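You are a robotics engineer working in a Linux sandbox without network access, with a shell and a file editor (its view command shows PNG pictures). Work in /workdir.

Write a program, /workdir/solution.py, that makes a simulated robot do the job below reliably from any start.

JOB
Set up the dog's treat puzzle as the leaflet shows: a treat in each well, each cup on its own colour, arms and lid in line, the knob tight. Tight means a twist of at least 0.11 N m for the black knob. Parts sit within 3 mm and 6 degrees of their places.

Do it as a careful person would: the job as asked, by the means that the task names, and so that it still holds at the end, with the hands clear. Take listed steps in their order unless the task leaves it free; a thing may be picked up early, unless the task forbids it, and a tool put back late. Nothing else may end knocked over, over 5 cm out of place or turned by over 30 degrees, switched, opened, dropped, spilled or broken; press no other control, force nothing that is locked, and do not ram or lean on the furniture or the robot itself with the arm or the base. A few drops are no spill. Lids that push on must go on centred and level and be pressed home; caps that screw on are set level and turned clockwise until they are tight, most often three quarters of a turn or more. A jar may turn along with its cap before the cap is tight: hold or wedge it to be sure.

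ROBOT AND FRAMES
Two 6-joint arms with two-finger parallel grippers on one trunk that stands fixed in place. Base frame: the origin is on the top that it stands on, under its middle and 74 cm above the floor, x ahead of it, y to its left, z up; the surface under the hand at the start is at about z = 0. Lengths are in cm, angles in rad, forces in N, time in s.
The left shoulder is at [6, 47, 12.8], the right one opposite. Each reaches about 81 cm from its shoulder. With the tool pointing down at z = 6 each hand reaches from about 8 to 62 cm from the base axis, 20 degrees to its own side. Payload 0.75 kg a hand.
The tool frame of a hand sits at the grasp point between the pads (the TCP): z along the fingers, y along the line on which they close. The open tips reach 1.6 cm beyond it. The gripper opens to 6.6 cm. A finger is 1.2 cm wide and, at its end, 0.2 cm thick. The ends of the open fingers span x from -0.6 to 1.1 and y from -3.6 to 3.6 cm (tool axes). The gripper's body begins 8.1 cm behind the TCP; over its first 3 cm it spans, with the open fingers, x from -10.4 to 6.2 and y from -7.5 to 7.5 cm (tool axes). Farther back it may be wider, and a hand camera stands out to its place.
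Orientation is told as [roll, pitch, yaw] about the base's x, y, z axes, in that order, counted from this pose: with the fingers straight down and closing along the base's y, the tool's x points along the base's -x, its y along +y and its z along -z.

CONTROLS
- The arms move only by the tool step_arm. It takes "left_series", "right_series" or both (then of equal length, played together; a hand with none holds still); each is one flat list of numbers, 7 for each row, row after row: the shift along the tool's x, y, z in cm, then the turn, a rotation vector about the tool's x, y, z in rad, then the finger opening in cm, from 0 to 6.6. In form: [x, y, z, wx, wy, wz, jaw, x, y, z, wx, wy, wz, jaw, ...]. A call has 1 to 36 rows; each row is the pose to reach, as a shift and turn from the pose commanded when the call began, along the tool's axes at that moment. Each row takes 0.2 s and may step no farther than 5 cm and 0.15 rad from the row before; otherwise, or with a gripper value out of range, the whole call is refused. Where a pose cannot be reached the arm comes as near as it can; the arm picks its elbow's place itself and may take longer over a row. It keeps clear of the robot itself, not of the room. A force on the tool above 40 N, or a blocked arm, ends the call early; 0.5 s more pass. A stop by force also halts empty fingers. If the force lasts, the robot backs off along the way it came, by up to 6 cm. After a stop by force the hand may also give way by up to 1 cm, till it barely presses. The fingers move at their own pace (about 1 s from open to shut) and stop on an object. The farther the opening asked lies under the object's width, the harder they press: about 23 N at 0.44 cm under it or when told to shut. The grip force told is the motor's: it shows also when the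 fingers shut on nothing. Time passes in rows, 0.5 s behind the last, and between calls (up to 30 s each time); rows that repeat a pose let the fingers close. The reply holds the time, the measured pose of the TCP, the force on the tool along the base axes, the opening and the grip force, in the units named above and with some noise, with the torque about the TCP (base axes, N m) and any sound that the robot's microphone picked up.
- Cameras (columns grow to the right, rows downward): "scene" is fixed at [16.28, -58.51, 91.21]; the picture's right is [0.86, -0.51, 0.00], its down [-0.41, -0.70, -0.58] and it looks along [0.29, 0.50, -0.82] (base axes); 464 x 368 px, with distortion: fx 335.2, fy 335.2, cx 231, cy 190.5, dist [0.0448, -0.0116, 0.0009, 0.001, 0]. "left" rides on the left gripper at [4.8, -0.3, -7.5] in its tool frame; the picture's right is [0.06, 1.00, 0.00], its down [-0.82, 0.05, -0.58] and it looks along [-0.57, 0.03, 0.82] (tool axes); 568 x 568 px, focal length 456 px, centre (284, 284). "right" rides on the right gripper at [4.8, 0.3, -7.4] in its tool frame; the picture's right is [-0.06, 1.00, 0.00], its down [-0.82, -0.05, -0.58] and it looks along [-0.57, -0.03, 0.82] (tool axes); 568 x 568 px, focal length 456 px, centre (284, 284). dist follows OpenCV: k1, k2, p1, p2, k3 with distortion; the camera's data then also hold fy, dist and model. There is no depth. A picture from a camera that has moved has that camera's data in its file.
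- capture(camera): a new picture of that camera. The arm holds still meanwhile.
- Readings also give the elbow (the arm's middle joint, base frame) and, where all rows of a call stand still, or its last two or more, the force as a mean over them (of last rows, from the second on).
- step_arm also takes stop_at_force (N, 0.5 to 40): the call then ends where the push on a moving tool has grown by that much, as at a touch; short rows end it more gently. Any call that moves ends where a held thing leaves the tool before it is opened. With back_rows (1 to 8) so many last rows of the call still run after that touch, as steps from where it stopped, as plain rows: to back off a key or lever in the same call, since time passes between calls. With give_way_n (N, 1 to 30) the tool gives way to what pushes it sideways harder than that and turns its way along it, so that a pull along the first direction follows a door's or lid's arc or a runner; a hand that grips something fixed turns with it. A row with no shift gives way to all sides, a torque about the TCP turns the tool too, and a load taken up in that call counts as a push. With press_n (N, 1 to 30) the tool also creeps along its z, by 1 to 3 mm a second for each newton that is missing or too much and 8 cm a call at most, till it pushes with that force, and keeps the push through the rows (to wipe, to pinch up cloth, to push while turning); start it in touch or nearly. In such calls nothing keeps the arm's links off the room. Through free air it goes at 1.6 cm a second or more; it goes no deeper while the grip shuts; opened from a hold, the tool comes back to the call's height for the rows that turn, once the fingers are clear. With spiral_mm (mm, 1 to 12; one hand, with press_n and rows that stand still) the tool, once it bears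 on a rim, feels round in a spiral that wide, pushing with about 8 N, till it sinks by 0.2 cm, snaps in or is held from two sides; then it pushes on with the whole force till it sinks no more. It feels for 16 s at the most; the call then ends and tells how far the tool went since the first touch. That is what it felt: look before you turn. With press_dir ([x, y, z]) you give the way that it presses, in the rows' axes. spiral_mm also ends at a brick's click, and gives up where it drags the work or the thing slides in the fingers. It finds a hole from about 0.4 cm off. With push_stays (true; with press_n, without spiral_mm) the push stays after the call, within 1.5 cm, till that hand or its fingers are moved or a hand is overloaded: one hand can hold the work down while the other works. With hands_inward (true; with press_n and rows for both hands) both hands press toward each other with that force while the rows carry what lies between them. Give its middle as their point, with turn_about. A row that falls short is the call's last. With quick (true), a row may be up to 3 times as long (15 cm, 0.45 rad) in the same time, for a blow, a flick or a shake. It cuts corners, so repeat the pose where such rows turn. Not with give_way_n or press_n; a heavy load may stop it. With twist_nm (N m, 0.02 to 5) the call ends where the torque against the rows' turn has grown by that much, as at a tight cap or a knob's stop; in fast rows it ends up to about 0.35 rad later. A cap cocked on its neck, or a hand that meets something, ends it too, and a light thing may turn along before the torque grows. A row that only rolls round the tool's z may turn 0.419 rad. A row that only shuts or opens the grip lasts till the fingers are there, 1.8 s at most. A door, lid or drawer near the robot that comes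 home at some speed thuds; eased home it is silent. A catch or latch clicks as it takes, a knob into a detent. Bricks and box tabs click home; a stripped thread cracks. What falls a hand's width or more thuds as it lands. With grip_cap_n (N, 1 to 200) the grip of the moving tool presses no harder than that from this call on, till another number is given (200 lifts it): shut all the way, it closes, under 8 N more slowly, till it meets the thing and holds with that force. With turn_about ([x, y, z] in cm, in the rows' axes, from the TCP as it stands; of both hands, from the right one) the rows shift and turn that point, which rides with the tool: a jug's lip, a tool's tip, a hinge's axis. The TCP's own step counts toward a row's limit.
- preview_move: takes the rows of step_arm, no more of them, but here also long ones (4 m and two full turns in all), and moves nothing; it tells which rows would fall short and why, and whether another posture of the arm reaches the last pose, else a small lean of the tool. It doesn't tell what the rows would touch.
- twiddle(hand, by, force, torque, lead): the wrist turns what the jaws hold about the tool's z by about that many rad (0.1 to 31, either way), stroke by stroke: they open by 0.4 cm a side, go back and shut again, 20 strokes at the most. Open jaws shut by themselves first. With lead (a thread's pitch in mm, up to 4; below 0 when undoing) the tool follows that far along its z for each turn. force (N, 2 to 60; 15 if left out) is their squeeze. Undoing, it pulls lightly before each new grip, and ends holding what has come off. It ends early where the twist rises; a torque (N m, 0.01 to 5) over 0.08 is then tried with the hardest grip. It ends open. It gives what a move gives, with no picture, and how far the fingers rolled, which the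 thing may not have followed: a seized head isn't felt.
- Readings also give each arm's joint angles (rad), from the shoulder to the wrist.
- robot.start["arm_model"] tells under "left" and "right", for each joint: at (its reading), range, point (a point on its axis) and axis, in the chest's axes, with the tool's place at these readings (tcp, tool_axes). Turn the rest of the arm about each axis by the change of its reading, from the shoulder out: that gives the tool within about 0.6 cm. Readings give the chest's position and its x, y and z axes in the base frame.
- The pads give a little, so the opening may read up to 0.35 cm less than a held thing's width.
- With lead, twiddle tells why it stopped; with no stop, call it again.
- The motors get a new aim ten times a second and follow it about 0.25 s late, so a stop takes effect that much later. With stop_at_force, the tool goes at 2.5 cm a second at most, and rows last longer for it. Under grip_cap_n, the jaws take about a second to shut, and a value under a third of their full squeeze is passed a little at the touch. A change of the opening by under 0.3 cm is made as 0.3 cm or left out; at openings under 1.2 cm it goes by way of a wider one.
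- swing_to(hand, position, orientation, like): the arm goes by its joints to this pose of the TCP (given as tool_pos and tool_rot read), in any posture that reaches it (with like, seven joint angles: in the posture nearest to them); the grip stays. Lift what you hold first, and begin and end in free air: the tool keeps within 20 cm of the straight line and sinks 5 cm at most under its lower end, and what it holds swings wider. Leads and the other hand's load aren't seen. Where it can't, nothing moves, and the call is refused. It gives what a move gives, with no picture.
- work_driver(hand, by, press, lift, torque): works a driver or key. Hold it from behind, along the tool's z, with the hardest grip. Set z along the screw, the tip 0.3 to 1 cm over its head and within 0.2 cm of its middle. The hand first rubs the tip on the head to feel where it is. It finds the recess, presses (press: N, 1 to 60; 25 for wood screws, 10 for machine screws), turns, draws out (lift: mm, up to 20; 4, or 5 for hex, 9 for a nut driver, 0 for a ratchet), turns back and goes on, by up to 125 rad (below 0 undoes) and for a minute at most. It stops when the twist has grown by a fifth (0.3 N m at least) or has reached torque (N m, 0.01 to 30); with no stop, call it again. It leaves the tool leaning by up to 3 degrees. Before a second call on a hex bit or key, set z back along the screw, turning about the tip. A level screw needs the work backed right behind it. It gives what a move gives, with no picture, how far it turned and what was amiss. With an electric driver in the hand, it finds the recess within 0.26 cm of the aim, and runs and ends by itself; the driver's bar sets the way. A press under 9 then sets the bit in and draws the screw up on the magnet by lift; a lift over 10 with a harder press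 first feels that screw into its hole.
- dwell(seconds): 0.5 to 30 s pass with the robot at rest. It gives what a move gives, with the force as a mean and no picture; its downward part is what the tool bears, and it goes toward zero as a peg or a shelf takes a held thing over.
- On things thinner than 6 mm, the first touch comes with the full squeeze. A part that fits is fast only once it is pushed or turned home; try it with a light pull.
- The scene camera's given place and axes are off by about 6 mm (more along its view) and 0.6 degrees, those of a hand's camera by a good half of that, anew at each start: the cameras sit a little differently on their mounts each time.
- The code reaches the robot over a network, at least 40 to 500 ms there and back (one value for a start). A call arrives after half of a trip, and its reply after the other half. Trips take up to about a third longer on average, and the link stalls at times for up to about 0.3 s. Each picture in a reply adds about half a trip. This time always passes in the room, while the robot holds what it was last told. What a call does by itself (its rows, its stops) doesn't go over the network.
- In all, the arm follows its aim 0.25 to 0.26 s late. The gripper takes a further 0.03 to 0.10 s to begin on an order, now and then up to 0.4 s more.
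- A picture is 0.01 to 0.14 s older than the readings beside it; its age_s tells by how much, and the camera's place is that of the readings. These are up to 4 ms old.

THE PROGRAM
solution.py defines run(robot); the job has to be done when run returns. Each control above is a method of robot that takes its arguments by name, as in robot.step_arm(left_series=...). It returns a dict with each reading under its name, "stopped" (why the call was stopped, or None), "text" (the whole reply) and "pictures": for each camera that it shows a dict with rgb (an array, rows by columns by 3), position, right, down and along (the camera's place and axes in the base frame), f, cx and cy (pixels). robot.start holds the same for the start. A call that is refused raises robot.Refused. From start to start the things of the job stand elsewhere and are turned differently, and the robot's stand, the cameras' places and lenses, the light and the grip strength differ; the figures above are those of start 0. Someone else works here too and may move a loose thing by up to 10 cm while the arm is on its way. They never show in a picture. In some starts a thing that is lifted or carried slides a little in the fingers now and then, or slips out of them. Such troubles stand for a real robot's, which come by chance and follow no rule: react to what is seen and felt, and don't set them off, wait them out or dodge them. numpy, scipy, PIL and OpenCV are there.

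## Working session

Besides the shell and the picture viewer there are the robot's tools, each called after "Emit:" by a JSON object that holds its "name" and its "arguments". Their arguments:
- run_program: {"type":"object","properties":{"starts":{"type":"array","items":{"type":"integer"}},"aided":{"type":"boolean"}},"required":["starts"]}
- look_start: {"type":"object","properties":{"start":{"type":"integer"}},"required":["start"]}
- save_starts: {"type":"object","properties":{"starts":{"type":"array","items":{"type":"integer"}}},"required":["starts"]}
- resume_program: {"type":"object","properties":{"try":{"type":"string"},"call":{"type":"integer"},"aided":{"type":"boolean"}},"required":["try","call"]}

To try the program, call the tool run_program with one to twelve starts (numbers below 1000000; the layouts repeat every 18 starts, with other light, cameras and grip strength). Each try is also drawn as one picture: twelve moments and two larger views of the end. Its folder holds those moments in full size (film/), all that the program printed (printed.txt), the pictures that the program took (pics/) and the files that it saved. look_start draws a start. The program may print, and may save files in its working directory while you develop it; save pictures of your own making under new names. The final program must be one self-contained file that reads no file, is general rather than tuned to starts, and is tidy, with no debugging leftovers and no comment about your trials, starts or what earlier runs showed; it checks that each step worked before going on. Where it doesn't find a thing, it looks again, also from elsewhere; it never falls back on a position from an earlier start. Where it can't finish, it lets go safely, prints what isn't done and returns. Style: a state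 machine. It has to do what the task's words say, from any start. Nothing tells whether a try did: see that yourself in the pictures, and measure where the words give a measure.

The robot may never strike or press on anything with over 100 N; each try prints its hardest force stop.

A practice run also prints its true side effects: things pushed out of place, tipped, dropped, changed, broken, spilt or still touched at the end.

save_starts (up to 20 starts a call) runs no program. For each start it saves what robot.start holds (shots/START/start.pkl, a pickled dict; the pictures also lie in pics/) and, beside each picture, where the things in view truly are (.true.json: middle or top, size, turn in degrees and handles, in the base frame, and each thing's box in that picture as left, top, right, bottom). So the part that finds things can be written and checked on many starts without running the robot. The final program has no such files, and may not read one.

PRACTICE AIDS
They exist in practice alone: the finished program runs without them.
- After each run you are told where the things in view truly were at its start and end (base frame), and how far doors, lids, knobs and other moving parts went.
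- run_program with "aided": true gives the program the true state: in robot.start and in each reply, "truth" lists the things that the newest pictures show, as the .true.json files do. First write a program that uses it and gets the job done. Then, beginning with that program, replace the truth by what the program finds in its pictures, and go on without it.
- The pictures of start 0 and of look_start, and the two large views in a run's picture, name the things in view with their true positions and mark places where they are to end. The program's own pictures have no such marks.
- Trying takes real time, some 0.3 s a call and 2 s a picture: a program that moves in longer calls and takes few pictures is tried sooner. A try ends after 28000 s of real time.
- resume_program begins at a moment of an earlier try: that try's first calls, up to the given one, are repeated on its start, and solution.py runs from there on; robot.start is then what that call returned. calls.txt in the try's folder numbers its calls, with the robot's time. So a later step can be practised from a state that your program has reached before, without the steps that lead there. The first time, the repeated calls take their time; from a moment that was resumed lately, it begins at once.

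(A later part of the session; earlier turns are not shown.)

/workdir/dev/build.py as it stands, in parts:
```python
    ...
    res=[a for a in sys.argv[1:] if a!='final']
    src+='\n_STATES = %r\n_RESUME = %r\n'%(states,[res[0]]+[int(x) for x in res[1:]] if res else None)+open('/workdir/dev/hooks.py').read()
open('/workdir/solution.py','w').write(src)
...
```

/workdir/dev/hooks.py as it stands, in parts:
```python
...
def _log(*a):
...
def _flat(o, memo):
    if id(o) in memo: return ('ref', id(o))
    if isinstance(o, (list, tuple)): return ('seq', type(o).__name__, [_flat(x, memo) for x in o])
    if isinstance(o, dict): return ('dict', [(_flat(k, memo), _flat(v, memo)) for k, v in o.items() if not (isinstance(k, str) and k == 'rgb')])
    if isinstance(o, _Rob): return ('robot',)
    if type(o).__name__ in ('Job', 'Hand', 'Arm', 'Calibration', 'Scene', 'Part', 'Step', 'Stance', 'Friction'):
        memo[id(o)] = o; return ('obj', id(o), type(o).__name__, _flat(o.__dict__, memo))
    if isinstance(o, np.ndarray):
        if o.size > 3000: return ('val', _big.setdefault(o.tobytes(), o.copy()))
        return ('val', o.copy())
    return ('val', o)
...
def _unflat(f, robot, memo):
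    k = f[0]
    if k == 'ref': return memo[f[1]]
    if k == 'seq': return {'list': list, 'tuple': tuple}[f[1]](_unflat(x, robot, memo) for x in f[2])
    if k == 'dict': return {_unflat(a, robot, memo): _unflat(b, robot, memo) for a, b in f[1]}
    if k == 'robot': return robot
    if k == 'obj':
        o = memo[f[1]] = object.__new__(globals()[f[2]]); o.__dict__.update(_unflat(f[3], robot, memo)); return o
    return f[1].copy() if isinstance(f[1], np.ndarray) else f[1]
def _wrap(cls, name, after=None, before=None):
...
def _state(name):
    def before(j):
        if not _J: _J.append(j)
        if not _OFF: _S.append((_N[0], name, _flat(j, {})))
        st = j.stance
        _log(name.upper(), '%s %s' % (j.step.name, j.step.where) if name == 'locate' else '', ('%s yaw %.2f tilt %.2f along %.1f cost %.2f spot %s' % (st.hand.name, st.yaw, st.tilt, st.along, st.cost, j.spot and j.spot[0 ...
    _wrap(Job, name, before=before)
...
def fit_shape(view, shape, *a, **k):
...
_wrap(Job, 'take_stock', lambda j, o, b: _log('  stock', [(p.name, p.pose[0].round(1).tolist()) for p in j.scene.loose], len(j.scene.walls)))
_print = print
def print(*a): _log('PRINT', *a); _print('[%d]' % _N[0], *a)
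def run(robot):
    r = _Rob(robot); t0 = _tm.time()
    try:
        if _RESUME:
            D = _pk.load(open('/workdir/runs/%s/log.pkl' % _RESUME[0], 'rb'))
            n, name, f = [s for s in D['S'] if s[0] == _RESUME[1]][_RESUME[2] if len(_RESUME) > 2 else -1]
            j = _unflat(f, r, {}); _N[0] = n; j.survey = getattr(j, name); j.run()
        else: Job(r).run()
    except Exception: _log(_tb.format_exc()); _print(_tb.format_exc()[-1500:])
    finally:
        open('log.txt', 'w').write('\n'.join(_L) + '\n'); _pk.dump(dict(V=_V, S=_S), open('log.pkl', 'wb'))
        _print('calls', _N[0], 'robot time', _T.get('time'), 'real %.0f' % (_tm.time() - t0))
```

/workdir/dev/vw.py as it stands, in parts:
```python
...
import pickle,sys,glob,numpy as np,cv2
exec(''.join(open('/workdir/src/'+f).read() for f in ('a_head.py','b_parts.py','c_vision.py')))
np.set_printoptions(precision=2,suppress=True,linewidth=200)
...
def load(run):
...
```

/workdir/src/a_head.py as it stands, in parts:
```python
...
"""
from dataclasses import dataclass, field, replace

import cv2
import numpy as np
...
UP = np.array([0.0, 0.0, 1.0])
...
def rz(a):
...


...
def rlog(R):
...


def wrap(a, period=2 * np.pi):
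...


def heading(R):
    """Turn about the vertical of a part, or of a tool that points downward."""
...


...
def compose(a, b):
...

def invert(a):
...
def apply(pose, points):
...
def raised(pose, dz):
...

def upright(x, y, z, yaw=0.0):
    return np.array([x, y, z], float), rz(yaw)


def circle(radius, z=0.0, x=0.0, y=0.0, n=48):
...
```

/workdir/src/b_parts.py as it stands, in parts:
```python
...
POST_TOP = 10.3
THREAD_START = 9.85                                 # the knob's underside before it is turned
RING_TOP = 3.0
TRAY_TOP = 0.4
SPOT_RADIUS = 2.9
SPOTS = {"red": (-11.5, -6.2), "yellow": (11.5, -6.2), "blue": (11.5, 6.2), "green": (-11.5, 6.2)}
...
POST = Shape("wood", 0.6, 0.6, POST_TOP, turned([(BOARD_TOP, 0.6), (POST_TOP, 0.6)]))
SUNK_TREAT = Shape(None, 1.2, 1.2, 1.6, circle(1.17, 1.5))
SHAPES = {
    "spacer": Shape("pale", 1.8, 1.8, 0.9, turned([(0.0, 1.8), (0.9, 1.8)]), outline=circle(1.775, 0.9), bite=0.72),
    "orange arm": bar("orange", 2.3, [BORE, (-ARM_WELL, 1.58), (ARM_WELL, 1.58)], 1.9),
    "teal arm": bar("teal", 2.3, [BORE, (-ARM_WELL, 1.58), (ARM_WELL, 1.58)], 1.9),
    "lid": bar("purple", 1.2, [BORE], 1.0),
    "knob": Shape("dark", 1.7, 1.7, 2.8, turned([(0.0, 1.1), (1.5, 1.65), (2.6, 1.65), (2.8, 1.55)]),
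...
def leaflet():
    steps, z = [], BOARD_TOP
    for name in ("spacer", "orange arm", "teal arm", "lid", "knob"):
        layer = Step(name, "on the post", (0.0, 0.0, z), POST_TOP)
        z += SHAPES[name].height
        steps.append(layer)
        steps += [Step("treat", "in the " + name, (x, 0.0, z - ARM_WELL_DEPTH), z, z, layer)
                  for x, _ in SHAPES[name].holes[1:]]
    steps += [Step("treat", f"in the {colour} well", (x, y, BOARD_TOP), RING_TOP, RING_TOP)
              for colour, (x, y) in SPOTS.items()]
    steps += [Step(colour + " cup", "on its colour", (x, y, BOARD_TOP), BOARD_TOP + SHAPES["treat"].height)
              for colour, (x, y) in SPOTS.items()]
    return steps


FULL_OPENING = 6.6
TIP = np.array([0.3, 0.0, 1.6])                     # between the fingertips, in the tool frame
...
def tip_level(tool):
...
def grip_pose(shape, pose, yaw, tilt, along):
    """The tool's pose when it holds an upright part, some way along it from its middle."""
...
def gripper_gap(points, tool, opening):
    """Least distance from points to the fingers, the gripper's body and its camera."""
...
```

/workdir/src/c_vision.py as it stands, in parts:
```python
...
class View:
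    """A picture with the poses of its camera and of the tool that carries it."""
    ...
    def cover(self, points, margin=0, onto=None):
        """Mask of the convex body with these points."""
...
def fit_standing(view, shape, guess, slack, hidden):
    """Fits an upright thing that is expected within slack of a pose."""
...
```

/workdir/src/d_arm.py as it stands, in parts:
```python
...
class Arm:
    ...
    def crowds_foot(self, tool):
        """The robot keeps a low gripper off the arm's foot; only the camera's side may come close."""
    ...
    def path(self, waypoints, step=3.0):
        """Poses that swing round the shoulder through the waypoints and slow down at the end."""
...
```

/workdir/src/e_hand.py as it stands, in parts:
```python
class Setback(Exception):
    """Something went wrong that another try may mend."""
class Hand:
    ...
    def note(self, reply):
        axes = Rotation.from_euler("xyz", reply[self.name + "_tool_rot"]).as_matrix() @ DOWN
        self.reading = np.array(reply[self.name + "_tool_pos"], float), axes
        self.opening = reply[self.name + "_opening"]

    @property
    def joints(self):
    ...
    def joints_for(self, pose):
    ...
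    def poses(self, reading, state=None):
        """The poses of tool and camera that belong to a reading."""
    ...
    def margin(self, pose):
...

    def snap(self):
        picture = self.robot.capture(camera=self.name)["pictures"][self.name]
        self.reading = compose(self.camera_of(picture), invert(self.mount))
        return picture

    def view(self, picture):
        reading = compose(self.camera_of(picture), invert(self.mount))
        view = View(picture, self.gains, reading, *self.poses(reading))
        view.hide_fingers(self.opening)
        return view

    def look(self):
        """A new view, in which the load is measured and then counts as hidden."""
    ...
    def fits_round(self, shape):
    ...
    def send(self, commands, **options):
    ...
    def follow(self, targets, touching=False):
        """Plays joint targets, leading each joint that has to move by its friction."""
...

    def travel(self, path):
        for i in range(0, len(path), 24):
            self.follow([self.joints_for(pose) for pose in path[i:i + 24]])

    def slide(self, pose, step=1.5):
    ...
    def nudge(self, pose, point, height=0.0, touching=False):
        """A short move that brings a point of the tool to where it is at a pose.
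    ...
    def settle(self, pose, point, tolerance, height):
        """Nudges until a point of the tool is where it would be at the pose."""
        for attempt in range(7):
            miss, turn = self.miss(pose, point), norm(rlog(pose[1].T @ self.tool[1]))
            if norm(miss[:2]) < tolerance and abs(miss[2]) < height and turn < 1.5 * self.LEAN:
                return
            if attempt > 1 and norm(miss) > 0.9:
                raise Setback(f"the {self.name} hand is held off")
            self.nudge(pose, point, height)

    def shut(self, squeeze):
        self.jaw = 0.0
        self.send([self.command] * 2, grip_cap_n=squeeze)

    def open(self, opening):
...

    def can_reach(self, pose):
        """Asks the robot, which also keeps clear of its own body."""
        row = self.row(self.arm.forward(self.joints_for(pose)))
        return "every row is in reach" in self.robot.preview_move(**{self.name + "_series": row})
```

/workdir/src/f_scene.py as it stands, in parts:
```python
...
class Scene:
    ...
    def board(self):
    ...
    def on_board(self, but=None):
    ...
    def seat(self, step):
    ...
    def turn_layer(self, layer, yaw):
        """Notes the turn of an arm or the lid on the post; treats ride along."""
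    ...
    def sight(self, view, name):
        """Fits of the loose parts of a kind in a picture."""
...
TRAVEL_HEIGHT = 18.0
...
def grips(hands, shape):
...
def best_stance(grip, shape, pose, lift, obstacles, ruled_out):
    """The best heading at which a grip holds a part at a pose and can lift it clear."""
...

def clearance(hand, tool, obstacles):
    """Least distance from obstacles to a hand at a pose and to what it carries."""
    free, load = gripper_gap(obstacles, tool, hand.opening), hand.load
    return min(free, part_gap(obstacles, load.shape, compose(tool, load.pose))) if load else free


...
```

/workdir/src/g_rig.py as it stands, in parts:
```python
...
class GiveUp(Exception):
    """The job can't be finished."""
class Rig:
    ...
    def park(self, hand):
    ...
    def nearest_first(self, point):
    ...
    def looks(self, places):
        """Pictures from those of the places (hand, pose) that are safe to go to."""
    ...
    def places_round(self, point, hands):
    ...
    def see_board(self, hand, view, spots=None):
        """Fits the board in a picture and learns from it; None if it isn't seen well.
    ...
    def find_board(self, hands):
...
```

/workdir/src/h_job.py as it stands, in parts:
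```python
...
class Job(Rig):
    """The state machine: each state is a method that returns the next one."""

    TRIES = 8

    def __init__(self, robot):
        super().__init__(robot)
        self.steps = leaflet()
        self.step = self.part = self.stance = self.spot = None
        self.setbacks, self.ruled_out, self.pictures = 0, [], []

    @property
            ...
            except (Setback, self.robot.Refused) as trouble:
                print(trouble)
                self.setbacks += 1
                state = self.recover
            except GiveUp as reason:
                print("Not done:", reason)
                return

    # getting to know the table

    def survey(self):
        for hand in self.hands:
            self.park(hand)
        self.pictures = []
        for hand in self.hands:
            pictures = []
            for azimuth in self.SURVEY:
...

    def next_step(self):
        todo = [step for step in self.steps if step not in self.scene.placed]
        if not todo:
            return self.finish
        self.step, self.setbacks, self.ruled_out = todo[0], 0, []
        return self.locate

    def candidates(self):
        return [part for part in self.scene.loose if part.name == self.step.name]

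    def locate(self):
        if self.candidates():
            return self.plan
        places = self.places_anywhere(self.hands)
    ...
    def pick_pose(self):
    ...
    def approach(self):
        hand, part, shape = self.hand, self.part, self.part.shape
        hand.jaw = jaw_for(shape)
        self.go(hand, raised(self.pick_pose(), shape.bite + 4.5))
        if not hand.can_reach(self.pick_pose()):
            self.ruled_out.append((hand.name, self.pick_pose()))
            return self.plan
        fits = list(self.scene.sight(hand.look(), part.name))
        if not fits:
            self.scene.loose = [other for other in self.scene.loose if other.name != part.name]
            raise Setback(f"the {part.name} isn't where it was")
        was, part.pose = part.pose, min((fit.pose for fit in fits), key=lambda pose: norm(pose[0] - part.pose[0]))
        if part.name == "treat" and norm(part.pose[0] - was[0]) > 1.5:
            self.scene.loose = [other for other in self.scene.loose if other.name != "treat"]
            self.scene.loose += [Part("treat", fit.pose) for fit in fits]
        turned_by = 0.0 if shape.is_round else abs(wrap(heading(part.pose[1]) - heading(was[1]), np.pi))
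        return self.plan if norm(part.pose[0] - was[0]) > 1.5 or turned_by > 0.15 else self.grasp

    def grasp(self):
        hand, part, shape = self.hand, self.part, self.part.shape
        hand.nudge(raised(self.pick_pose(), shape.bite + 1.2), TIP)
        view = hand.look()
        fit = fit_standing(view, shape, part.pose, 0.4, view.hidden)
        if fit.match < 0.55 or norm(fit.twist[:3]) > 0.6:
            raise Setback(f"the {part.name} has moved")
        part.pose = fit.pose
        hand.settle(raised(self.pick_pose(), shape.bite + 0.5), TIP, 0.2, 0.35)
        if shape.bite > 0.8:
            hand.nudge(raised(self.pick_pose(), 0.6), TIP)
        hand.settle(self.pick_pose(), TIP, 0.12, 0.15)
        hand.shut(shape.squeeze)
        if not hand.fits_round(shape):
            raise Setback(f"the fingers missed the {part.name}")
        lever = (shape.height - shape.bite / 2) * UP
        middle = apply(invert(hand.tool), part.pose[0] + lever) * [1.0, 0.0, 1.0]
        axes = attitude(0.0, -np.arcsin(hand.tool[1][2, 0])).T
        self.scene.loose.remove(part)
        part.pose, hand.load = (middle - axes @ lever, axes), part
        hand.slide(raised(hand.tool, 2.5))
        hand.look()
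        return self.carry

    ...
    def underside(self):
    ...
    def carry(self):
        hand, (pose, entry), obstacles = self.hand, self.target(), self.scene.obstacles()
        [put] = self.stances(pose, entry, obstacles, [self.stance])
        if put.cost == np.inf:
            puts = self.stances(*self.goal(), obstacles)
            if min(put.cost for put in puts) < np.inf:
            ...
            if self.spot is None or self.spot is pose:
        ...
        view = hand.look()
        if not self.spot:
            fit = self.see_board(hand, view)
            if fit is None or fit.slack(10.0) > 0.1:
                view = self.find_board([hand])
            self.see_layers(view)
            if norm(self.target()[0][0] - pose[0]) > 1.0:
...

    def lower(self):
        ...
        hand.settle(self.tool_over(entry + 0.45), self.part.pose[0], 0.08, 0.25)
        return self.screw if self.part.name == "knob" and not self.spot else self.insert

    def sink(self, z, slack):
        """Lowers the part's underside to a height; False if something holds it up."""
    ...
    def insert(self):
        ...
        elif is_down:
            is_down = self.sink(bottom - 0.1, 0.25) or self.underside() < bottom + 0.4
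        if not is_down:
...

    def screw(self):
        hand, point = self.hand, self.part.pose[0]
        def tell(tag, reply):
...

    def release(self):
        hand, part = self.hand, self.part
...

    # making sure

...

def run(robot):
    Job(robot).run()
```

```bash
cd /workdir && python3 - <<'E'
def sub(f,a,b,n=1):
    s=open('src/'+f).read(); assert s.count(a)>=1,(f,a); open('src/'+f,'w').write(s.replace(a,b,n))
def cut(f,a,b,new):
    s=open('src/'+f).read(); i=s.index(a); j=s.index(b,i) if b else len(s); open('src/'+f,'w').write(s[:i]+new+s[j:])
# parts
sub('b_parts.py','''THREAD_START = 9.85                                 # the knob's underside before it is turned
''','''KNOB_LOOSE, KNOB_HOME = 9.85, 9.1                   # its underside before and after it is screwed down
''')
sub('b_parts.py','''(0.0, 0.0, z), POST_TOP)''','''(0.0, 0.0, KNOB_LOOSE if name == "knob" else z), POST_TOP)''')
sub('a_head.py','''def upright(''','''def backed(tool, distance):
    """The tool's pose, drawn back along its fingers."""
    return tool[0] - distance * tool[1][:, 2], tool[1]


def upright(''')
# hand
sub('e_hand.py','''        self.opening = reply[self.name + "_opening"]
''','''        self.opening = reply[self.name + "_opening"]
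        self.twist = -axes[:, 2] @ reply[self.name + "_moment"] / max(abs(axes[2, 2]), 0.5)
''')
cut('e_hand.py','    def snap(self):','        view.hide_fingers','''    def snap(self):
        return dict(self.robot.capture(camera=self.name)["pictures"][self.name], reading=self.reading)

    def view(self, picture):
        view = View(picture, self.gains, picture["reading"], *self.poses(picture["reading"]))
''')
sub('e_hand.py','''    def travel(self, path):
        for i in range(0, len(path), 24):
            self.follow([self.joints_for(pose) for pose in path[i:i + 24]])
''','''    def travel(self, path, touching=False):
        for i in range(0, len(path), 24):
            self.follow([self.joints_for(pose) for pose in path[i:i + 24]], touching)

    def roll(self, angle):
        """Turns the last joint alone."""
        calls = int(np.ceil(abs(angle) / 3.0))
        for _ in range(calls):
            turns = np.linspace(0.0, angle / calls, 2 + int(abs(angle) / calls / 0.3))[1:]
            self.follow(self.joints + np.outer(turns, np.eye(6)[5]), touching=True)
''')
cut('e_hand.py','        for attempt in range(7):','    def shut(','''        misses = []
        for _ in range(8):
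            miss, turn = self.miss(pose, point), norm(rlog(pose[1].T @ self.tool[1]))
            if norm(miss[:2]) < tolerance and abs(miss[2]) < height and turn < 1.5 * self.LEAN:
                return
            misses.append(norm(miss))
            if len(misses) > 2 and min(misses[-2:]) > 0.8:
                break
            self.nudge(pose, point, height)
        miss = self.miss(pose, point)
        if norm(miss[:2]) > 2 * tolerance or abs(miss[2]) > height + 0.2:
            raise Setback(f"the {self.name} hand doesn't come to rest where it should")

''')
sub('e_hand.py','''    def can_reach(''','''    def let_go(self):
        if self.jaw == 0.0:
            self.open(min(self.opening + 1.5, FULL_OPENING))
        self.load = None

    def feel_twist(self):
        """The torque about the vertical that works against a clockwise turn."""
        self.send([self.command] * 3)
        return self.twist

    def can_reach(''')
# planning
sub('f_scene.py','''def clearance(''','''def stroke_of(grip, shape, pose, obstacles):
    """The headings from which and to which a grip can turn a part clockwise on the spot."""
    hand, azimuth = grip.hand, grip.hand.arm.azimuth(pose[0])
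    obstacles = obstacles[norm((obstacles - pose[0])[:, :2], axis=1) < 26]

    def is_free(yaw):
        tool = grip_pose(shape, pose, yaw, grip.tilt, 0.0)
        return (min(hand.margin(tool), hand.margin(raised(tool, 3.0))) > 0.04 and not hand.arm.crowds_foot(tool)
                and gripper_gap(obstacles, tool, FULL_OPENING) > 1.0)

    return [max(takewhile(is_free, azimuth + way * np.arange(0.0, 3.0, 0.1)), key=lambda yaw: way * yaw, default=azimuth)
            for way in (1, -1)]


def clearance(''')
sub('a_head.py','from dataclasses import dataclass, field, replace\n','from dataclasses import dataclass, field, replace\nfrom itertools import chain, takewhile\n')
# job
cut('h_job.py','    TRIES = 8','    # getting to know','''    TRIES = 8           # setbacks in one step
    PATIENCE = 200      # states in one step
    TIGHT = 0.17        # N m over the twist of the freely turning knob
    ASKEW = 0.05        # rad that an arm or the lid may be out of line

    def __init__(self, robot):
        super().__init__(robot)
        self.steps = leaflet()
        self.knob = next(step for step in self.steps if step.name == "knob")
        self.task = self.step = self.part = self.stance = self.spot = self.origin = self.stroke = None
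        self.setbacks = self.effort = 0
        self.ruled_out, self.pictures, self.free_twists = [], [], []
        self.is_tight = False

    @property
    def hand(self):
        return self.stance.hand

    def run(self):
        state = self.survey
        while state:
            self.effort += 1
            try:
                if self.setbacks > self.TRIES or self.effort > self.PATIENCE:
                    raise GiveUp("this step keeps failing")
                state = state()
            except (Setback, self.robot.Refused) as trouble:
                print(trouble)
                self.setbacks += 1
                state = self.recover
            except GiveUp as reason:
                print(reason)
                state = self.give_up()

''')
cut('h_job.py','    def next_step(self):','    def candidates','''    def next_step(self):
        placed = self.scene.placed
        tasks = [(step, self.square) for step, part in placed.items()
                 if not part.shape.is_round and abs(wrap(heading(part.pose[1]), np.pi)) > self.ASKEW]
        tasks += [(self.knob, self.reach_knob)] * (self.knob in placed and not self.is_tight)
        tasks += [(step, self.locate) for step in self.steps if step not in placed] + [(None, self.review)]
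        if tasks[0] != self.task:
            self.task, self.setbacks, self.effort, self.ruled_out = tasks[0], 0, 0, []
        self.step, state = self.task
        self.part = placed.get(self.step, self.part)
        return state

''')
cut('h_job.py','        self.go(hand, raised(self.pick_pose(), shape.bite + 4.5))','        if not fits:','''        self.go(hand, backed(self.pick_pose(), shape.bite + 4.5))
        if not hand.can_reach(self.pick_pose()):
            self.ruled_out.append((hand.name, self.pick_pose()))
            return self.plan
        view = hand.look()
        fit = fit_standing(view, shape, part.pose, 1.0, view.hidden)
        fits = [fit] if fit.match > 0.7 and fit.seen > 0.3 else list(self.scene.sight(view, part.name))
''')
sub('h_job.py','''        lever = (shape.height''','''        self.origin = hand.tool
        lever = (shape.height''')
sub('h_job.py','''        if not self.spot:
            self.see_board(hand, view)
            self.see_layers(view)
        hand.settle''','''        if not self.spot:
            if not self.see_board(hand, view):
                raise Setback("the board isn't where it was")
            self.see_layers(view)
        hand.settle''')
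sub('h_job.py','''        return self.screw if self.part.name == "knob" and not self.spot else self.insert''','''        return self.insert''')
sub('h_job.py','''            is_down = self.sink(bottom - 0.1, 0.25) or self.underside() < bottom + 0.4''','''            is_down = self.sink(bottom - 0.1, 0.25) or self.underside() < bottom + min(0.4, 0.6 * (entry - bottom))''')
cut('h_job.py','    def screw(self):','    def release(self):','')
cut('h_job.py','    # making sure','def run(robot):','''    # turning things on the post

    def post_grip(self, yaw):
        """The tool's pose round the step's part on the post."""
        pose = compose(self.scene.board, upright(0.0, 0.0, self.part.pose[0][2] + 0.2))
        return grip_pose(self.part.shape, pose, yaw, self.stance.tilt, 0.0)

    def swing_round(self, yaw):
        """Turns the hand about the post to a heading."""
        was, self.stance.yaw = self.stance.yaw, yaw
        if self.stance.tilt == 0.0:
            self.hand.roll(was - yaw)
        else:
            yaws = np.linspace(was, yaw, 2 + int(abs(yaw - was) / 0.08))[1:]
            self.hand.travel([self.post_grip(yaw) for yaw in yaws], touching=self.hand.jaw == 0.0)

    def hover_over_post(self, opening):
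        hand, pose = self.hand, self.post_grip(self.stance.yaw)
        hand.jaw = opening
        self.go(hand, raised(pose, KNOB_LOOSE + SHAPES["knob"].height + 1.5 - tip_level(pose)))

    def look_at_post(self):
        view = self.hand.look()
        if not self.see_board(self.hand, view):
            self.hand.slide(raised(self.hand.tool, 4.0))
            self.find_board([self.hand])
            raise Setback("the board isn't where it was")
        return view

    def reach_knob(self):
        """Brings that hand over the knob which can turn it in the longest strokes."""
        shape, pose = self.part.shape, compose(self.scene.board, self.part.pose)
        obstacles = self.scene.obstacles(but=self.part)
        strokes = [(grip, stroke_of(grip, shape, pose, obstacles)) for grip in grips(self.hands, shape)]
        self.stance, self.stroke = max(strokes, key=lambda way: (
            np.ptp(way[1]) / (1 + 5 * abs(way[0].tilt)) - 0.001 * norm(way[0].hand.arm.shoulder - pose[0])))
        if np.ptp(self.stroke) < 0.3:
            raise GiveUp("no hand can turn the knob")
        self.stance.yaw = self.stroke[0]
        self.hover_over_post(5.4)
        return self.grip_knob

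    def grip_knob(self):
        hand, knob = self.hand, self.part
        fit = self.inspect(self.step, self.look_at_post())
        if fit.match < 0.6:
            raise Setback("the knob isn't seen on the post")
        knob.pose = upright(0.0, 0.0, np.clip(fit.pose[0][2], KNOB_HOME, KNOB_LOOSE))
        hand.settle(self.post_grip(self.stance.yaw), knob.shape.pad * UP + 0.8 * UP, 0.1, 0.3)
        hand.shut(18.0 + 4.0 * self.setbacks)
        if not hand.fits_round(knob.shape):
            raise Setback("the fingers missed the knob")
        if knob.pose[0][2] > KNOB_LOOSE - 0.12:
            hand.nudge(raised(hand.tool, -0.3), TIP, touching=True)
        return self.turn_knob

    def turn_knob(self):
        """One stroke; near its home the knob is turned bit by bit, feeling the twist."""
        hand, (start, end) = self.hand, self.stroke
        is_high = self.part.pose[0][2] > KNOB_HOME + 0.35
        excess = strained = 0.0
        while self.stance.yaw > end and not self.is_tight:
            stride = 2.0 if is_high else 0.5 if excess < 0.07 else 0.2
            self.swing_round(max(end, self.stance.yaw - stride))
            if is_high:
                self.free_twists.append(hand.twist)
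                continue
            free = np.median(self.free_twists or [0.1])
            excess = hand.twist - free
            self.is_tight = excess > self.TIGHT and hand.feel_twist() - free > self.TIGHT
            strained += stride * (excess > 0.1)
            if strained > 1.5 and not self.is_tight:
                raise Setback("the fingers slip on the knob")
        hand.open(5.4)
        if self.is_tight:
            hand.slide(raised(hand.tool, 5.0))
            self.see_layers(self.look_at_post())
            return self.next_step
        self.swing_round(start)
        return self.grip_knob

    def square(self):
        """Brings a layer and those above it in line by closing the fingers on their sides."""
        layers = [step for step, part in self.scene.placed.items()
                  if not part.shape.is_round and step.seat[2] >= self.step.seat[2]]
        turns = [wrap(heading(self.scene.placed[step].pose[1]), np.pi) for step in layers]
        turn, shape = (min(turns) + max(turns)) / 2, self.part.shape
        pose, obstacles = compose(self.scene.board, upright(*self.step.seat, turn)), self.scene.obstacles()
        self.stance = min((best_stance(grip, shape, raised(pose, 0.2), 9.0, obstacles, self.ruled_out)
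                           for grip in grips(self.hands, shape) if grip.along == 0.0),
                          key=lambda stance: stance.cost + 2.5 * abs(stance.tilt))
        if self.stance.cost == np.inf:
            raise GiveUp(f"no hand can turn the {self.step.name}")
        hand = self.hand
        self.hover_over_post(FULL_OPENING)
        self.look_at_post()
        grip = self.post_grip(self.stance.yaw)
        hand.settle(raised(grip, hand.tool[0][2] - grip[0][2] - 1.0), TIP, 0.2, 0.4)
        hand.slide(raised(grip, 0.8), 0.8)
        hand.settle(grip, TIP, 0.15, 0.25)
        hand.shut(10.0)
        self.swing_round(self.stance.yaw + wrap(heading(self.scene.board[1]) - heading(hand.tool[1]), np.pi))
        hand.open(FULL_OPENING)
        hand.slide(raised(hand.tool, TRAVEL_HEIGHT - hand.tool[0][2]))
        for step in layers:
            self.scene.turn_layer(step, 0.0)
        self.see_layers(self.look_at_post())
        return self.next_step

    # making sure

    def inspect(self, step, view):
        """Fits a placed part in a picture."""
        part = self.scene.placed[step]
        shape, pose = SUNK_TREAT if part.name == "treat" else part.shape, compose(self.scene.board, part.pose)
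        above = [(other, there) for other, there in self.scene.on_board(but=part)
                 if other is POST and step is not self.knob or there[0][2] > pose[0][2] + 0.8 * shape.height]
        hidden = self.scene.hidden(view, above)
        if shape.colour in SPOTS:
            view.cover(apply(self.scene.seat(step), circle(SPOT_RADIUS)), 2, hidden)
        if shape.is_round:
            return fit_shape(view, shape, pose, [0.3, 0.3, 0.15, 0.003, 0.003, 0.003], 14, hidden=hidden)
        best = None
        for turn in (0.0, 0.08, -0.08, 0.16, -0.16, 0.28, -0.28, 0.4, -0.4):
            guess = compose(self.scene.seat(step), (np.zeros(3), part.pose[1] @ rz(turn)))
            fit = fit_shape(view, shape, guess, [0.05, 0.05, 0.05, 0.003, 0.003, 0.1], 9, hidden=hidden)
            best = fit if best is None or fit.match > best.match + 0.1 else best
            if best.match > 0.75:
                break
        return best

    def see_layers(self, view):
        """Notes how the arms and the lid on the post are turned; gives those that were seen."""
        seen = set()
        for step, part in reversed(self.scene.placed.items()):
            if not part.shape.is_round:
                fit = self.inspect(step, view)
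                if fit.match > 0.6 and fit.information[5, 5] > 1 / 0.008 ** 2:
                    self.scene.turn_layer(step, heading(fit.pose[1]) - heading(self.scene.board[1]))
                    seen.add(step)
        return seen

    def verdict(self, step, view):
        """Whether a placed part is in its seat; None if the picture doesn't tell."""
        part, fit = self.scene.placed[step], self.inspect(step, view)
        if fit.seen < 0.15 or fit.match < 0.6:
            return None
        off = fit.pose[0] - self.scene.seat(step)[0]
        if part.shape.is_round:
            part.pose = upright(*apply(invert(self.scene.board), fit.pose[0])[:2], step.seat[2])
        return norm(off[:2]) < (0.45 if part.name == "treat" else 0.23) and off[2] < 0.35

    def take_back(self, step):
        """A part that isn't in its seat counts as loose again."""
        self.part = self.scene.placed.pop(step)
        self.part.pose = compose(self.scene.board, self.part.pose)
        self.scene.loose.append(self.part)
        raise Setback(f"the {step.name} doesn't sit {step.where}")

    def check(self):
        places = self.places_round(self.scene.seat(self.step)[0], [self.hand])[:4]
        for hand, view in chain([(self.hand, self.hand.look())], self.looks(places)):
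            if self.see_board(hand, view, []):
                self.see_layers(view)
                verdict = self.verdict(self.step, view)
                if verdict:
                    return self.next_step
                if verdict is not None:
                    break
        self.take_back(self.step)

    def review(self):
        """A last look from several sides at the layers and the cups."""
        open_points = {step for step in self.steps if step.name in ("orange arm", "teal arm", "lid") or "cup" in step.name}
        for hand, view in self.looks(self.places_round(self.scene.board[0], self.nearest_first(self.scene.board[0]))):
            if self.see_board(hand, view, []):
                open_points -= self.see_layers(view)
                open_points -= {step for step in open_points if "cup" in step.name and self.verdict(step, view)}
            if not open_points:
                break
        for step in open_points:
            if "cup" in step.name:
                self.take_back(step)
        return self.finish if self.next_step() == self.review else self.next_step

    def finish(self):
        for hand in self.hands:
            self.park(hand)
        print("The puzzle is set up.")

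    # when things go wrong

    def recover(self):
        if self.task is None:
            return self.survey
        if self.stance is None:
            return self.next_step
        hand = self.hand
        if hand.load and hand.fits_round(hand.load.shape):
            return self.carry
        if hand.load:
            self.part.pose = upright(*hand.tool[0][:2], 0.0)
        hand.let_go()
        hand.slide(raised(hand.tool, max(0.0, TRAVEL_HEIGHT - hand.tool[0][2])))
        return self.next_step

    def give_up(self):
        """Puts back what is in the hand, clears the table and tells what is left to do."""
        try:
            for hand in sorted(self.hands, key=lambda hand: hand.jaw):
                if hand.load:
                    self.go(hand, raised(self.origin, 4.0))
                    hand.slide(raised(self.origin, 0.2))
                hand.let_go()
                self.park(hand)
        except (Setback, self.robot.Refused) as trouble:
            print(trouble)
        left = [f"{step.name} {step.where}" for step in self.steps if step not in self.scene.placed]
        left += ["knob tight"] * (not self.is_tight)
        print("Not done:", "; ".join(left) or "arms and lid in line")


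''')
sub('h_job.py','knob.shape.pad * UP + 0.8 * UP','TIP * [0.0, 0.0, 0.5]')
s=open('dev/hooks.py').read()
s=s.replace("    if isinstance(o, _Rob): return ('robot',)\n","    if isinstance(o, _Rob): return ('robot',)\n    if hasattr(o, '__self__'): return ('meth', _flat(o.__self__, memo), o.__name__)\n")
s=s.replace("    if k == 'robot': return robot\n","    if k == 'robot': return robot\n    if k == 'meth': return getattr(_unflat(f[1], robot, memo), f[2])\n")
s=s.replace("j.survey = getattr(j, name); j.run()","_sv = Job.survey; Job.survey = lambda s: (setattr(Job, 'survey', _sv), getattr(s, name))[1]; j.run()")
s=s.replace("j = _unflat(f, r, {});","j = _unflat(f, r, {}); [j.__dict__.setdefault(k, v) for k, v in Job(r).__dict__.items()];")
s=s.replace("if name == 'locate' else ''","if name in ('locate', 'square') else ''").replace("('approach', 'lower')","('approach', 'lower', 'grip_knob')")
s=s.replace("_print = print","_wrap(Job, 'swing_round', lambda j, o, b, yaw: _log('    swing', '%.2f' % yaw, 'twist %.2f' % j.hand.twist, j.hand.tool[0]))\n_wrap(Hand, 'feel_twist', lambda h, o, b: _log('    felt %.2f' % o))\n_print = print")
open('dev/hooks.py','w').write(s)
s=open('dev/build.py').read()
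s=s.replace("    res=[","    states=sorted(set(states)|{'square','reach_knob','review','locate','finish'})\n    res=[")
open('dev/build.py','w').write(s)
E
python3 dev/build.py; grep -n "^_STATES" solution.py; python3 -m pyflakes solution.py 2>&1 | head; cat dev/plan.py | head -50
```

```text
1888 lines
1787:_STATES = ['approach', 'calibrate', 'carry', 'check', 'finish', 'grasp', 'grip_knob', 'insert', 'locate', 'lower', 'next_step', 'plan', 'reach_knob', 'recover', 'release', 'review', 'square', 'survey', 'take_stock', 'turn_knob']
python3.13: No module named pyflakes
import sys,pickle,time
sys.path.insert(0,'/workdir/dev')
from lay import truth
import glob
exec(''.join(open(f).read() for f in sorted(glob.glob('/workdir/src/[a-z]_*.py'))))
class R:
    Refused=Exception
NM={'white spacer':'spacer','orange puzzle arm':'orange arm','teal puzzle arm':'teal arm','purple puzzle lid':'lid','black knob':'knob'}
for s in map(int,sys.argv[1:]) if sys.argv[1:] else range(18):
    r=R(); r.start=pickle.load(open(f'/workdir/shots/{s}/start.pkl','rb')); j=Job(r); T=truth(s); b=T['puzzle board']
    j.calibration.state[-3:]=*b['centre'][:2],np.radians(b['yaw']); j.knows_board=True; sc=j.scene
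    for n,t in T.items():
        m=NM.get(n) or (n.split()[0]+' cup' if 'cup' in n else 'treat' if n.startswith('round dog') else None)
        if m: sc.loose.append(Part(m,upright(*t['centre'][:2],.4*(m=='treat'),np.radians(t['yaw']))))
    ok=(sc.CELLS[...,0]<56)&(sc.CELLS[...,0]>12)&(abs(sc.CELLS[...,1])<55); sc.filled+=1; sc.bare+=ok
    out=[]; t0=time.time()
    for j.step in j.steps:
        if not j.candidates():
            if j.step.name=='treat': sc.loose.append(Part('treat',upright(42,-33,.4)))
            else: out.append('?'); sc.placed[j.step]=Part(j.step.name,upright(*j.step.seat)); continue
        txt=''
        try:
            while True:
                j.plan(); st=j.stance; txt+=st.hand.name[0]+('%.2g'%st.tilt if st.tilt else '')+('@%+d'%st.along if st.along else '')
                if not j.spot: break
                j.part.pose=j.spot; txt+='>(%d,%d)'%tuple(j.spot[0][:2])
        except GiveUp as e: txt+='FAIL '+str(e)
        sc.loose.remove(j.part); j.part.pose=upright(*j.step.seat); sc.placed[j.step]=j.part; out.append(txt)
    print(s,' '.join(out),'%.1fs'%(time.time()-t0))
```

Emit:
{"name": "run_program", "arguments": {"starts": [0,6,9,14]}}

```text
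start 0: the program ran to its end; ended at 262 s after 187 calls; force stops 0; side effects: none; picture: runs/017_start0/film.png
truly, at the start (base frame, cm): puzzle board middle [39.9, -3.3, 5.2], turned -89.0 degrees; red puzzle cup middle [18.7, -11.1, 1.9], turned 32.0 degrees; yellow puzzle cup middle [70.4, -34.1, 1.9], turned 169.0 degrees; blue puzzle cup middle [20.4, -31.6, 1.9], turned -76.0 degrees; green puzzle cup middle [31.0, -28.9, 1.9], turned -37.0 degrees; white spacer middle [25.1, 37.0, 0.5], turned -103.0 degrees; orange puzzle arm middle [21.5, 20.1, 1.2], turned 86.0 degrees; teal puzzle arm middle [32.5, 25.7, 1.2], turned -122.0 degrees; purple puzzle lid middle [51.6, 37.0, 0.6], turned 64.0 degrees; round dog treat middle [43.4, -28.4, 1.2], turned -87.0 degrees; round dog treat middle [43.3, -33.7, 1.2], turned -87.0 degrees; round dog treat middle [43.7, -38.8, 1.2], turned -87.0 degrees; round dog treat middle [43.8, -44.4, 1.2], turned -87.0 degrees; round dog treat middle [48.8, -27.7, 1.2], turned -87.0 degrees; round dog treat middle [48.7, -33.4, 1.2], turned -87.0 degrees; round dog treat middle [49.4, -38.7, 1.2], turned -87.0 degrees
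truly, at the end (base frame, cm): puzzle board middle [39.9, -3.3, 5.2], turned -89.0 degrees; red puzzle cup middle [18.7, -11.1, 1.9], turned 32.0 degrees; yellow puzzle cup middle [70.4, -34.1, 1.9], turned 169.0 degrees; blue puzzle cup middle [20.4, -31.6, 1.9], turned -76.0 degrees; green puzzle cup middle [31.0, -28.9, 1.9], turned -37.0 degrees; white spacer middle [39.9, -3.2, 2.8], turned -131.0 degrees; orange puzzle arm middle [21.6, 20.2, 1.2], turned 87.0 degrees; teal puzzle arm middle [32.5, 25.7, 1.2], turned -122.0 degrees; purple puzzle lid middle [51.6, 37.0, 0.6], turned 64.0 degrees; round dog treat middle [43.4, -28.4, 1.2], turned -87.0 degrees; round dog treat middle [43.3, -33.7, 1.2], turned -87.0 degrees; round dog treat middle [43.7, -38.8, 1.2], turned -87.0 degrees; round dog treat middle [43.8, -44.4, 1.2], turned -87.0 degrees; round dog treat middle [48.8, -27.7, 1.2], turned -87.0 degrees; round dog treat middle [48.7, -33.4, 1.2], turned -87.0 degrees; round dog treat middle [49.4, -38.7, 1.2], turned -87.0 degrees
[100] the orange arm doesn't go down
[117] the orange arm doesn't go down
[129] the orange arm doesn't go down
[151] the orange arm doesn't go down
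[156] the board isn't where it was
[161] the board isn't where it was
[166] the board isn't where it was
[174] the board isn't where it was
[182] the board isn't where it was
[182] this step keeps failing
[187] Not done: orange arm on the post; treat in the orange arm; treat in the orange arm; teal arm on the post; treat in the teal arm; treat in the teal arm; lid on the post; knob on the post; treat in the red well; treat in the yellow well; treat in the blue well; treat in the green well; red cup on its colour; yellow cup on its colour; blue cup on its colour; green cup on its colour; knob tight
calls 187 robot time 262.4 real 239

start 6: the program ran to its end; ended at 1384 s after 825 calls; force stops 0; side effects: none; picture: runs/017_start6/film.png
truly, at the start (base frame, cm): puzzle board middle [36.6, 3.8, 5.2], turned 80.0 degrees; red puzzle cup middle [30.5, -45.0, 1.9], turned 157.0 degrees; yellow puzzle cup middle [25.5, -19.9, 1.9], turned -167.0 degrees; blue puzzle cup middle [16.2, -36.5, 1.9], turned -93.0 degrees; green puzzle cup middle [13.0, -23.3, 1.9], turned -173.0 degrees; white spacer middle [26.6, 43.4, 0.5], turned 173.0 degrees; orange puzzle arm middle [47.8, 33.5, 1.2], turned -92.0 degrees; teal puzzle arm middle [31.0, 29.1, 1.2], turned -37.0 degrees; round dog treat middle [43.0, -20.6, 1.2], turned -96.0 degrees; round dog treat middle [42.2, -25.8, 1.2], turned -96.0 degrees; round dog treat middle [41.8, -30.9, 1.2], turned -96.0 degrees; round dog treat middle [41.0, -36.4, 1.2], turned -96.0 degrees; round dog treat middle [48.6, -20.7, 1.2], turned -96.0 degrees; round dog treat middle [47.5, -26.4, 1.2], turned -96.0 degrees; round dog treat middle [47.5, -31.7, 1.2], turned -96.0 degrees; round dog treat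 middle [46.9, -37.3, 1.2], turned -96.0 degrees
truly, at the end (base frame, cm): puzzle board middle [36.6, 3.8, 5.2], turned 80.0 degrees; red puzzle cup middle [40.8, -8.6, 4.2], turned -129.0 degrees; yellow puzzle cup middle [44.7, 14.0, 4.2], turned -74.0 degrees; blue puzzle cup middle [32.4, 16.1, 4.2], turned -29.0 degrees; green puzzle cup middle [28.5, -6.6, 4.2], turned 176.0 degrees; orange puzzle arm middle [36.5, 3.8, 4.4], turned -97.0 degrees; teal puzzle arm middle [36.5, 3.7, 6.7], turned -99.0 degrees; purple puzzle lid middle [36.5, 3.8, 8.4], turned -101.0 degrees; black knob middle [36.6, 3.8, 10.5], turned -25.0 degrees; steel treat tray middle [44.8, -28.7, 0.5], turned -96.0 degrees
[27] the right hand has seen too little of the board
[747] the blue cup doesn't sit on its colour
[762] the blue cup isn't where it was
[824] no blue cup can be found
[825] Not done: blue cup on its colour
calls 825 robot time 1383.8 real 1326

start 9: the program ran to its end; ended at 348 s after 206 calls; force stops 0; side effects: none; picture: runs/017_start9/film.png
truly, at the start (base frame, cm): puzzle board middle [29.7, -10.3, 5.2], turned 0.0 degrees; red puzzle cup middle [32.5, -59.4, 1.9], turned -30.0 degrees; yellow puzzle cup middle [19.3, -35.6, 1.9], turned 67.0 degrees; blue puzzle cup middle [28.1, -32.6, 1.9], turned -163.0 degrees; green puzzle cup middle [65.9, -26.1, 1.9], turned -101.0 degrees; white spacer middle [46.9, 13.6, 0.5], turned -96.0 degrees; orange puzzle arm middle [25.7, 26.3, 1.2], turned -73.0 degrees; teal puzzle arm middle [28.3, 9.0, 1.2], turned -7.0 degrees; purple puzzle lid middle [24.0, 40.0, 0.6], turned 173.0 degrees; round dog treat middle [42.1, -28.8, 1.2], turned -93.0 degrees; round dog treat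 middle [41.5, -34.0, 1.2], turned -93.0 degrees; round dog treat middle [41.2, -39.1, 1.2], turned -93.0 degrees; round dog treat middle [40.7, -44.7, 1.2], turned -93.0 degrees; round dog treat middle [47.6, -28.6, 1.2], turned -93.0 degrees; round dog treat middle [46.8, -34.3, 1.2], turned -93.0 degrees; round dog treat middle [47.0, -39.6, 1.2], turned -93.0 degrees
truly, at the end (base frame, cm): puzzle board middle [29.7, -10.3, 5.2], turned 0.0 degrees; red puzzle cup middle [32.5, -59.4, 1.9], turned -30.0 degrees; yellow puzzle cup middle [19.3, -35.6, 1.9], turned 67.0 degrees; blue puzzle cup middle [28.1, -32.6, 1.9], turned -163.0 degrees; orange puzzle arm middle [29.7, -10.3, 4.4], turned 180.0 degrees; teal puzzle arm middle [28.3, 9.0, 1.2], turned -7.0 degrees; purple puzzle lid middle [24.0, 40.0, 0.6], turned 173.0 degrees; round dog treat middle [42.1, -28.8, 1.2], turned -93.0 degrees; round dog treat middle [41.5, -34.0, 1.2], turned -93.0 degrees; round dog treat middle [41.2, -39.1, 1.2], turned -93.0 degrees; round dog treat middle [40.7, -44.7, 1.2], turned -93.0 degrees; round dog treat middle [47.0, -39.6, 1.2], turned -93.0 degrees; round dog treat middle [46.6, -45.3, 1.2], turned -93.0 degrees; black knob middle [46.8, 27.1, 1.4], turned -178.0 degrees; steel treat tray middle [44.1, -36.8, 0.5], turned -93.0 degrees
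[131] the orange arm doesn't sit on the post
[135] the orange arm isn't where it was
[205] no orange arm can be found
[206] Not done: orange arm on the post; treat in the orange arm; treat in the orange arm; teal arm on the post; treat in the teal arm; treat in the teal arm; lid on the post; knob on the post; treat in the red well; treat in the yellow well; treat in the blue well; treat in the green well; red cup on its colour; yellow cup on its colour; blue cup on its colour; green cup on its colour; knob tight
calls 206 robot time 348.3 real 269

start 14: the program ran to its end; ended at 440 s after 318 calls; force stops 0; side effects: none; picture: runs/017_start14/film.png
truly, at the start (base frame, cm): puzzle board middle [27.9, 9.5, 5.2], turned 165.0 degrees; red puzzle cup middle [52.6, -41.2, 1.9], turned 12.0 degrees; yellow puzzle cup middle [22.1, -18.3, 1.9], turned 96.0 degrees; blue puzzle cup middle [53.3, -24.2, 1.9], turned 107.0 degrees; green puzzle cup middle [31.5, -45.1, 1.9], turned 129.0 degrees; white spacer middle [54.9, 46.1, 0.5], turned 85.0 degrees; orange puzzle arm middle [31.9, 35.2, 1.2], turned -108.0 degrees; teal puzzle arm middle [26.0, 59.7, 1.2], turned -91.0 degrees; purple puzzle lid middle [45.9, 38.9, 0.6], turned -90.0 degrees; round dog treat middle [38.2, -14.4, 1.2], turned -94.0 degrees; round dog treat middle [37.6, -19.6, 1.2], turned -94.0 degrees; round dog treat middle [37.3, -24.7, 1.2], turned -94.0 degrees; round dog treat middle [36.7, -30.3, 1.2], turned -94.0 degrees; round dog treat middle [43.8, -14.3, 1.2], turned -94.0 degrees; round dog treat middle [42.9, -20.1, 1.2], turned -94.0 degrees; round dog treat middle [43.0, -25.3, 1.2], turned -94.0 degrees
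truly, at the end (base frame, cm): puzzle board middle [27.9, 9.5, 5.2], turned 165.0 degrees; red puzzle cup middle [52.6, -41.2, 1.9], turned 12.0 degrees; yellow puzzle cup middle [22.1, -18.3, 1.9], turned 96.0 degrees; blue puzzle cup middle [53.3, -24.2, 1.9], turned 107.0 degrees; green puzzle cup middle [31.5, -45.1, 1.9], turned 129.0 degrees; orange puzzle arm middle [31.9, 35.2, 1.2], turned -108.0 degrees; teal puzzle arm middle [26.0, 59.7, 1.2], turned -91.0 degrees; purple puzzle lid middle [45.9, 38.9, 0.6], turned -90.0 degrees; round dog treat middle [38.2, -14.4, 1.2], turned -94.0 degrees; round dog treat middle [37.6, -19.6, 1.2], turned -94.0 degrees; round dog treat middle [37.3, -24.7, 1.2], turned -94.0 degrees; round dog treat middle [36.7, -30.3, 1.2], turned -94.0 degrees; round dog treat middle [43.8, -14.3, 1.2], turned -94.0 degrees; round dog treat middle [42.9, -20.1, 1.2], turned -94.0 degrees; round dog treat middle [43.0, -25.3, 1.2], turned -94.0 degrees; round dog treat middle [42.6, -31.0, 1.2], turned -94.0 degrees
[37] the right hand has seen too little of the board
[69] the right hand has seen too little of the board
[109] the right hand has seen too little of the board
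[141] the right hand has seen too little of the board
[181] the right hand has seen too little of the board
[213] the right hand has seen too little of the board
[245] the right hand has seen too little of the board
[277] the right hand has seen too little of the board
[317] the right hand has seen too little of the board
[317] this step keeps failing
[318] Not done: spacer on the post; orange arm on the post; treat in the orange arm; treat in the orange arm; teal arm on the post; treat in the teal arm; treat in the teal arm; lid on the post; knob on the post; treat in the red well; treat in the yellow well; treat in the blue well; treat in the green well; red cup on its colour; yellow cup on its colour; blue cup on its colour; green cup on its colour; knob tight
calls 318 robot time 439.5 real 332
```

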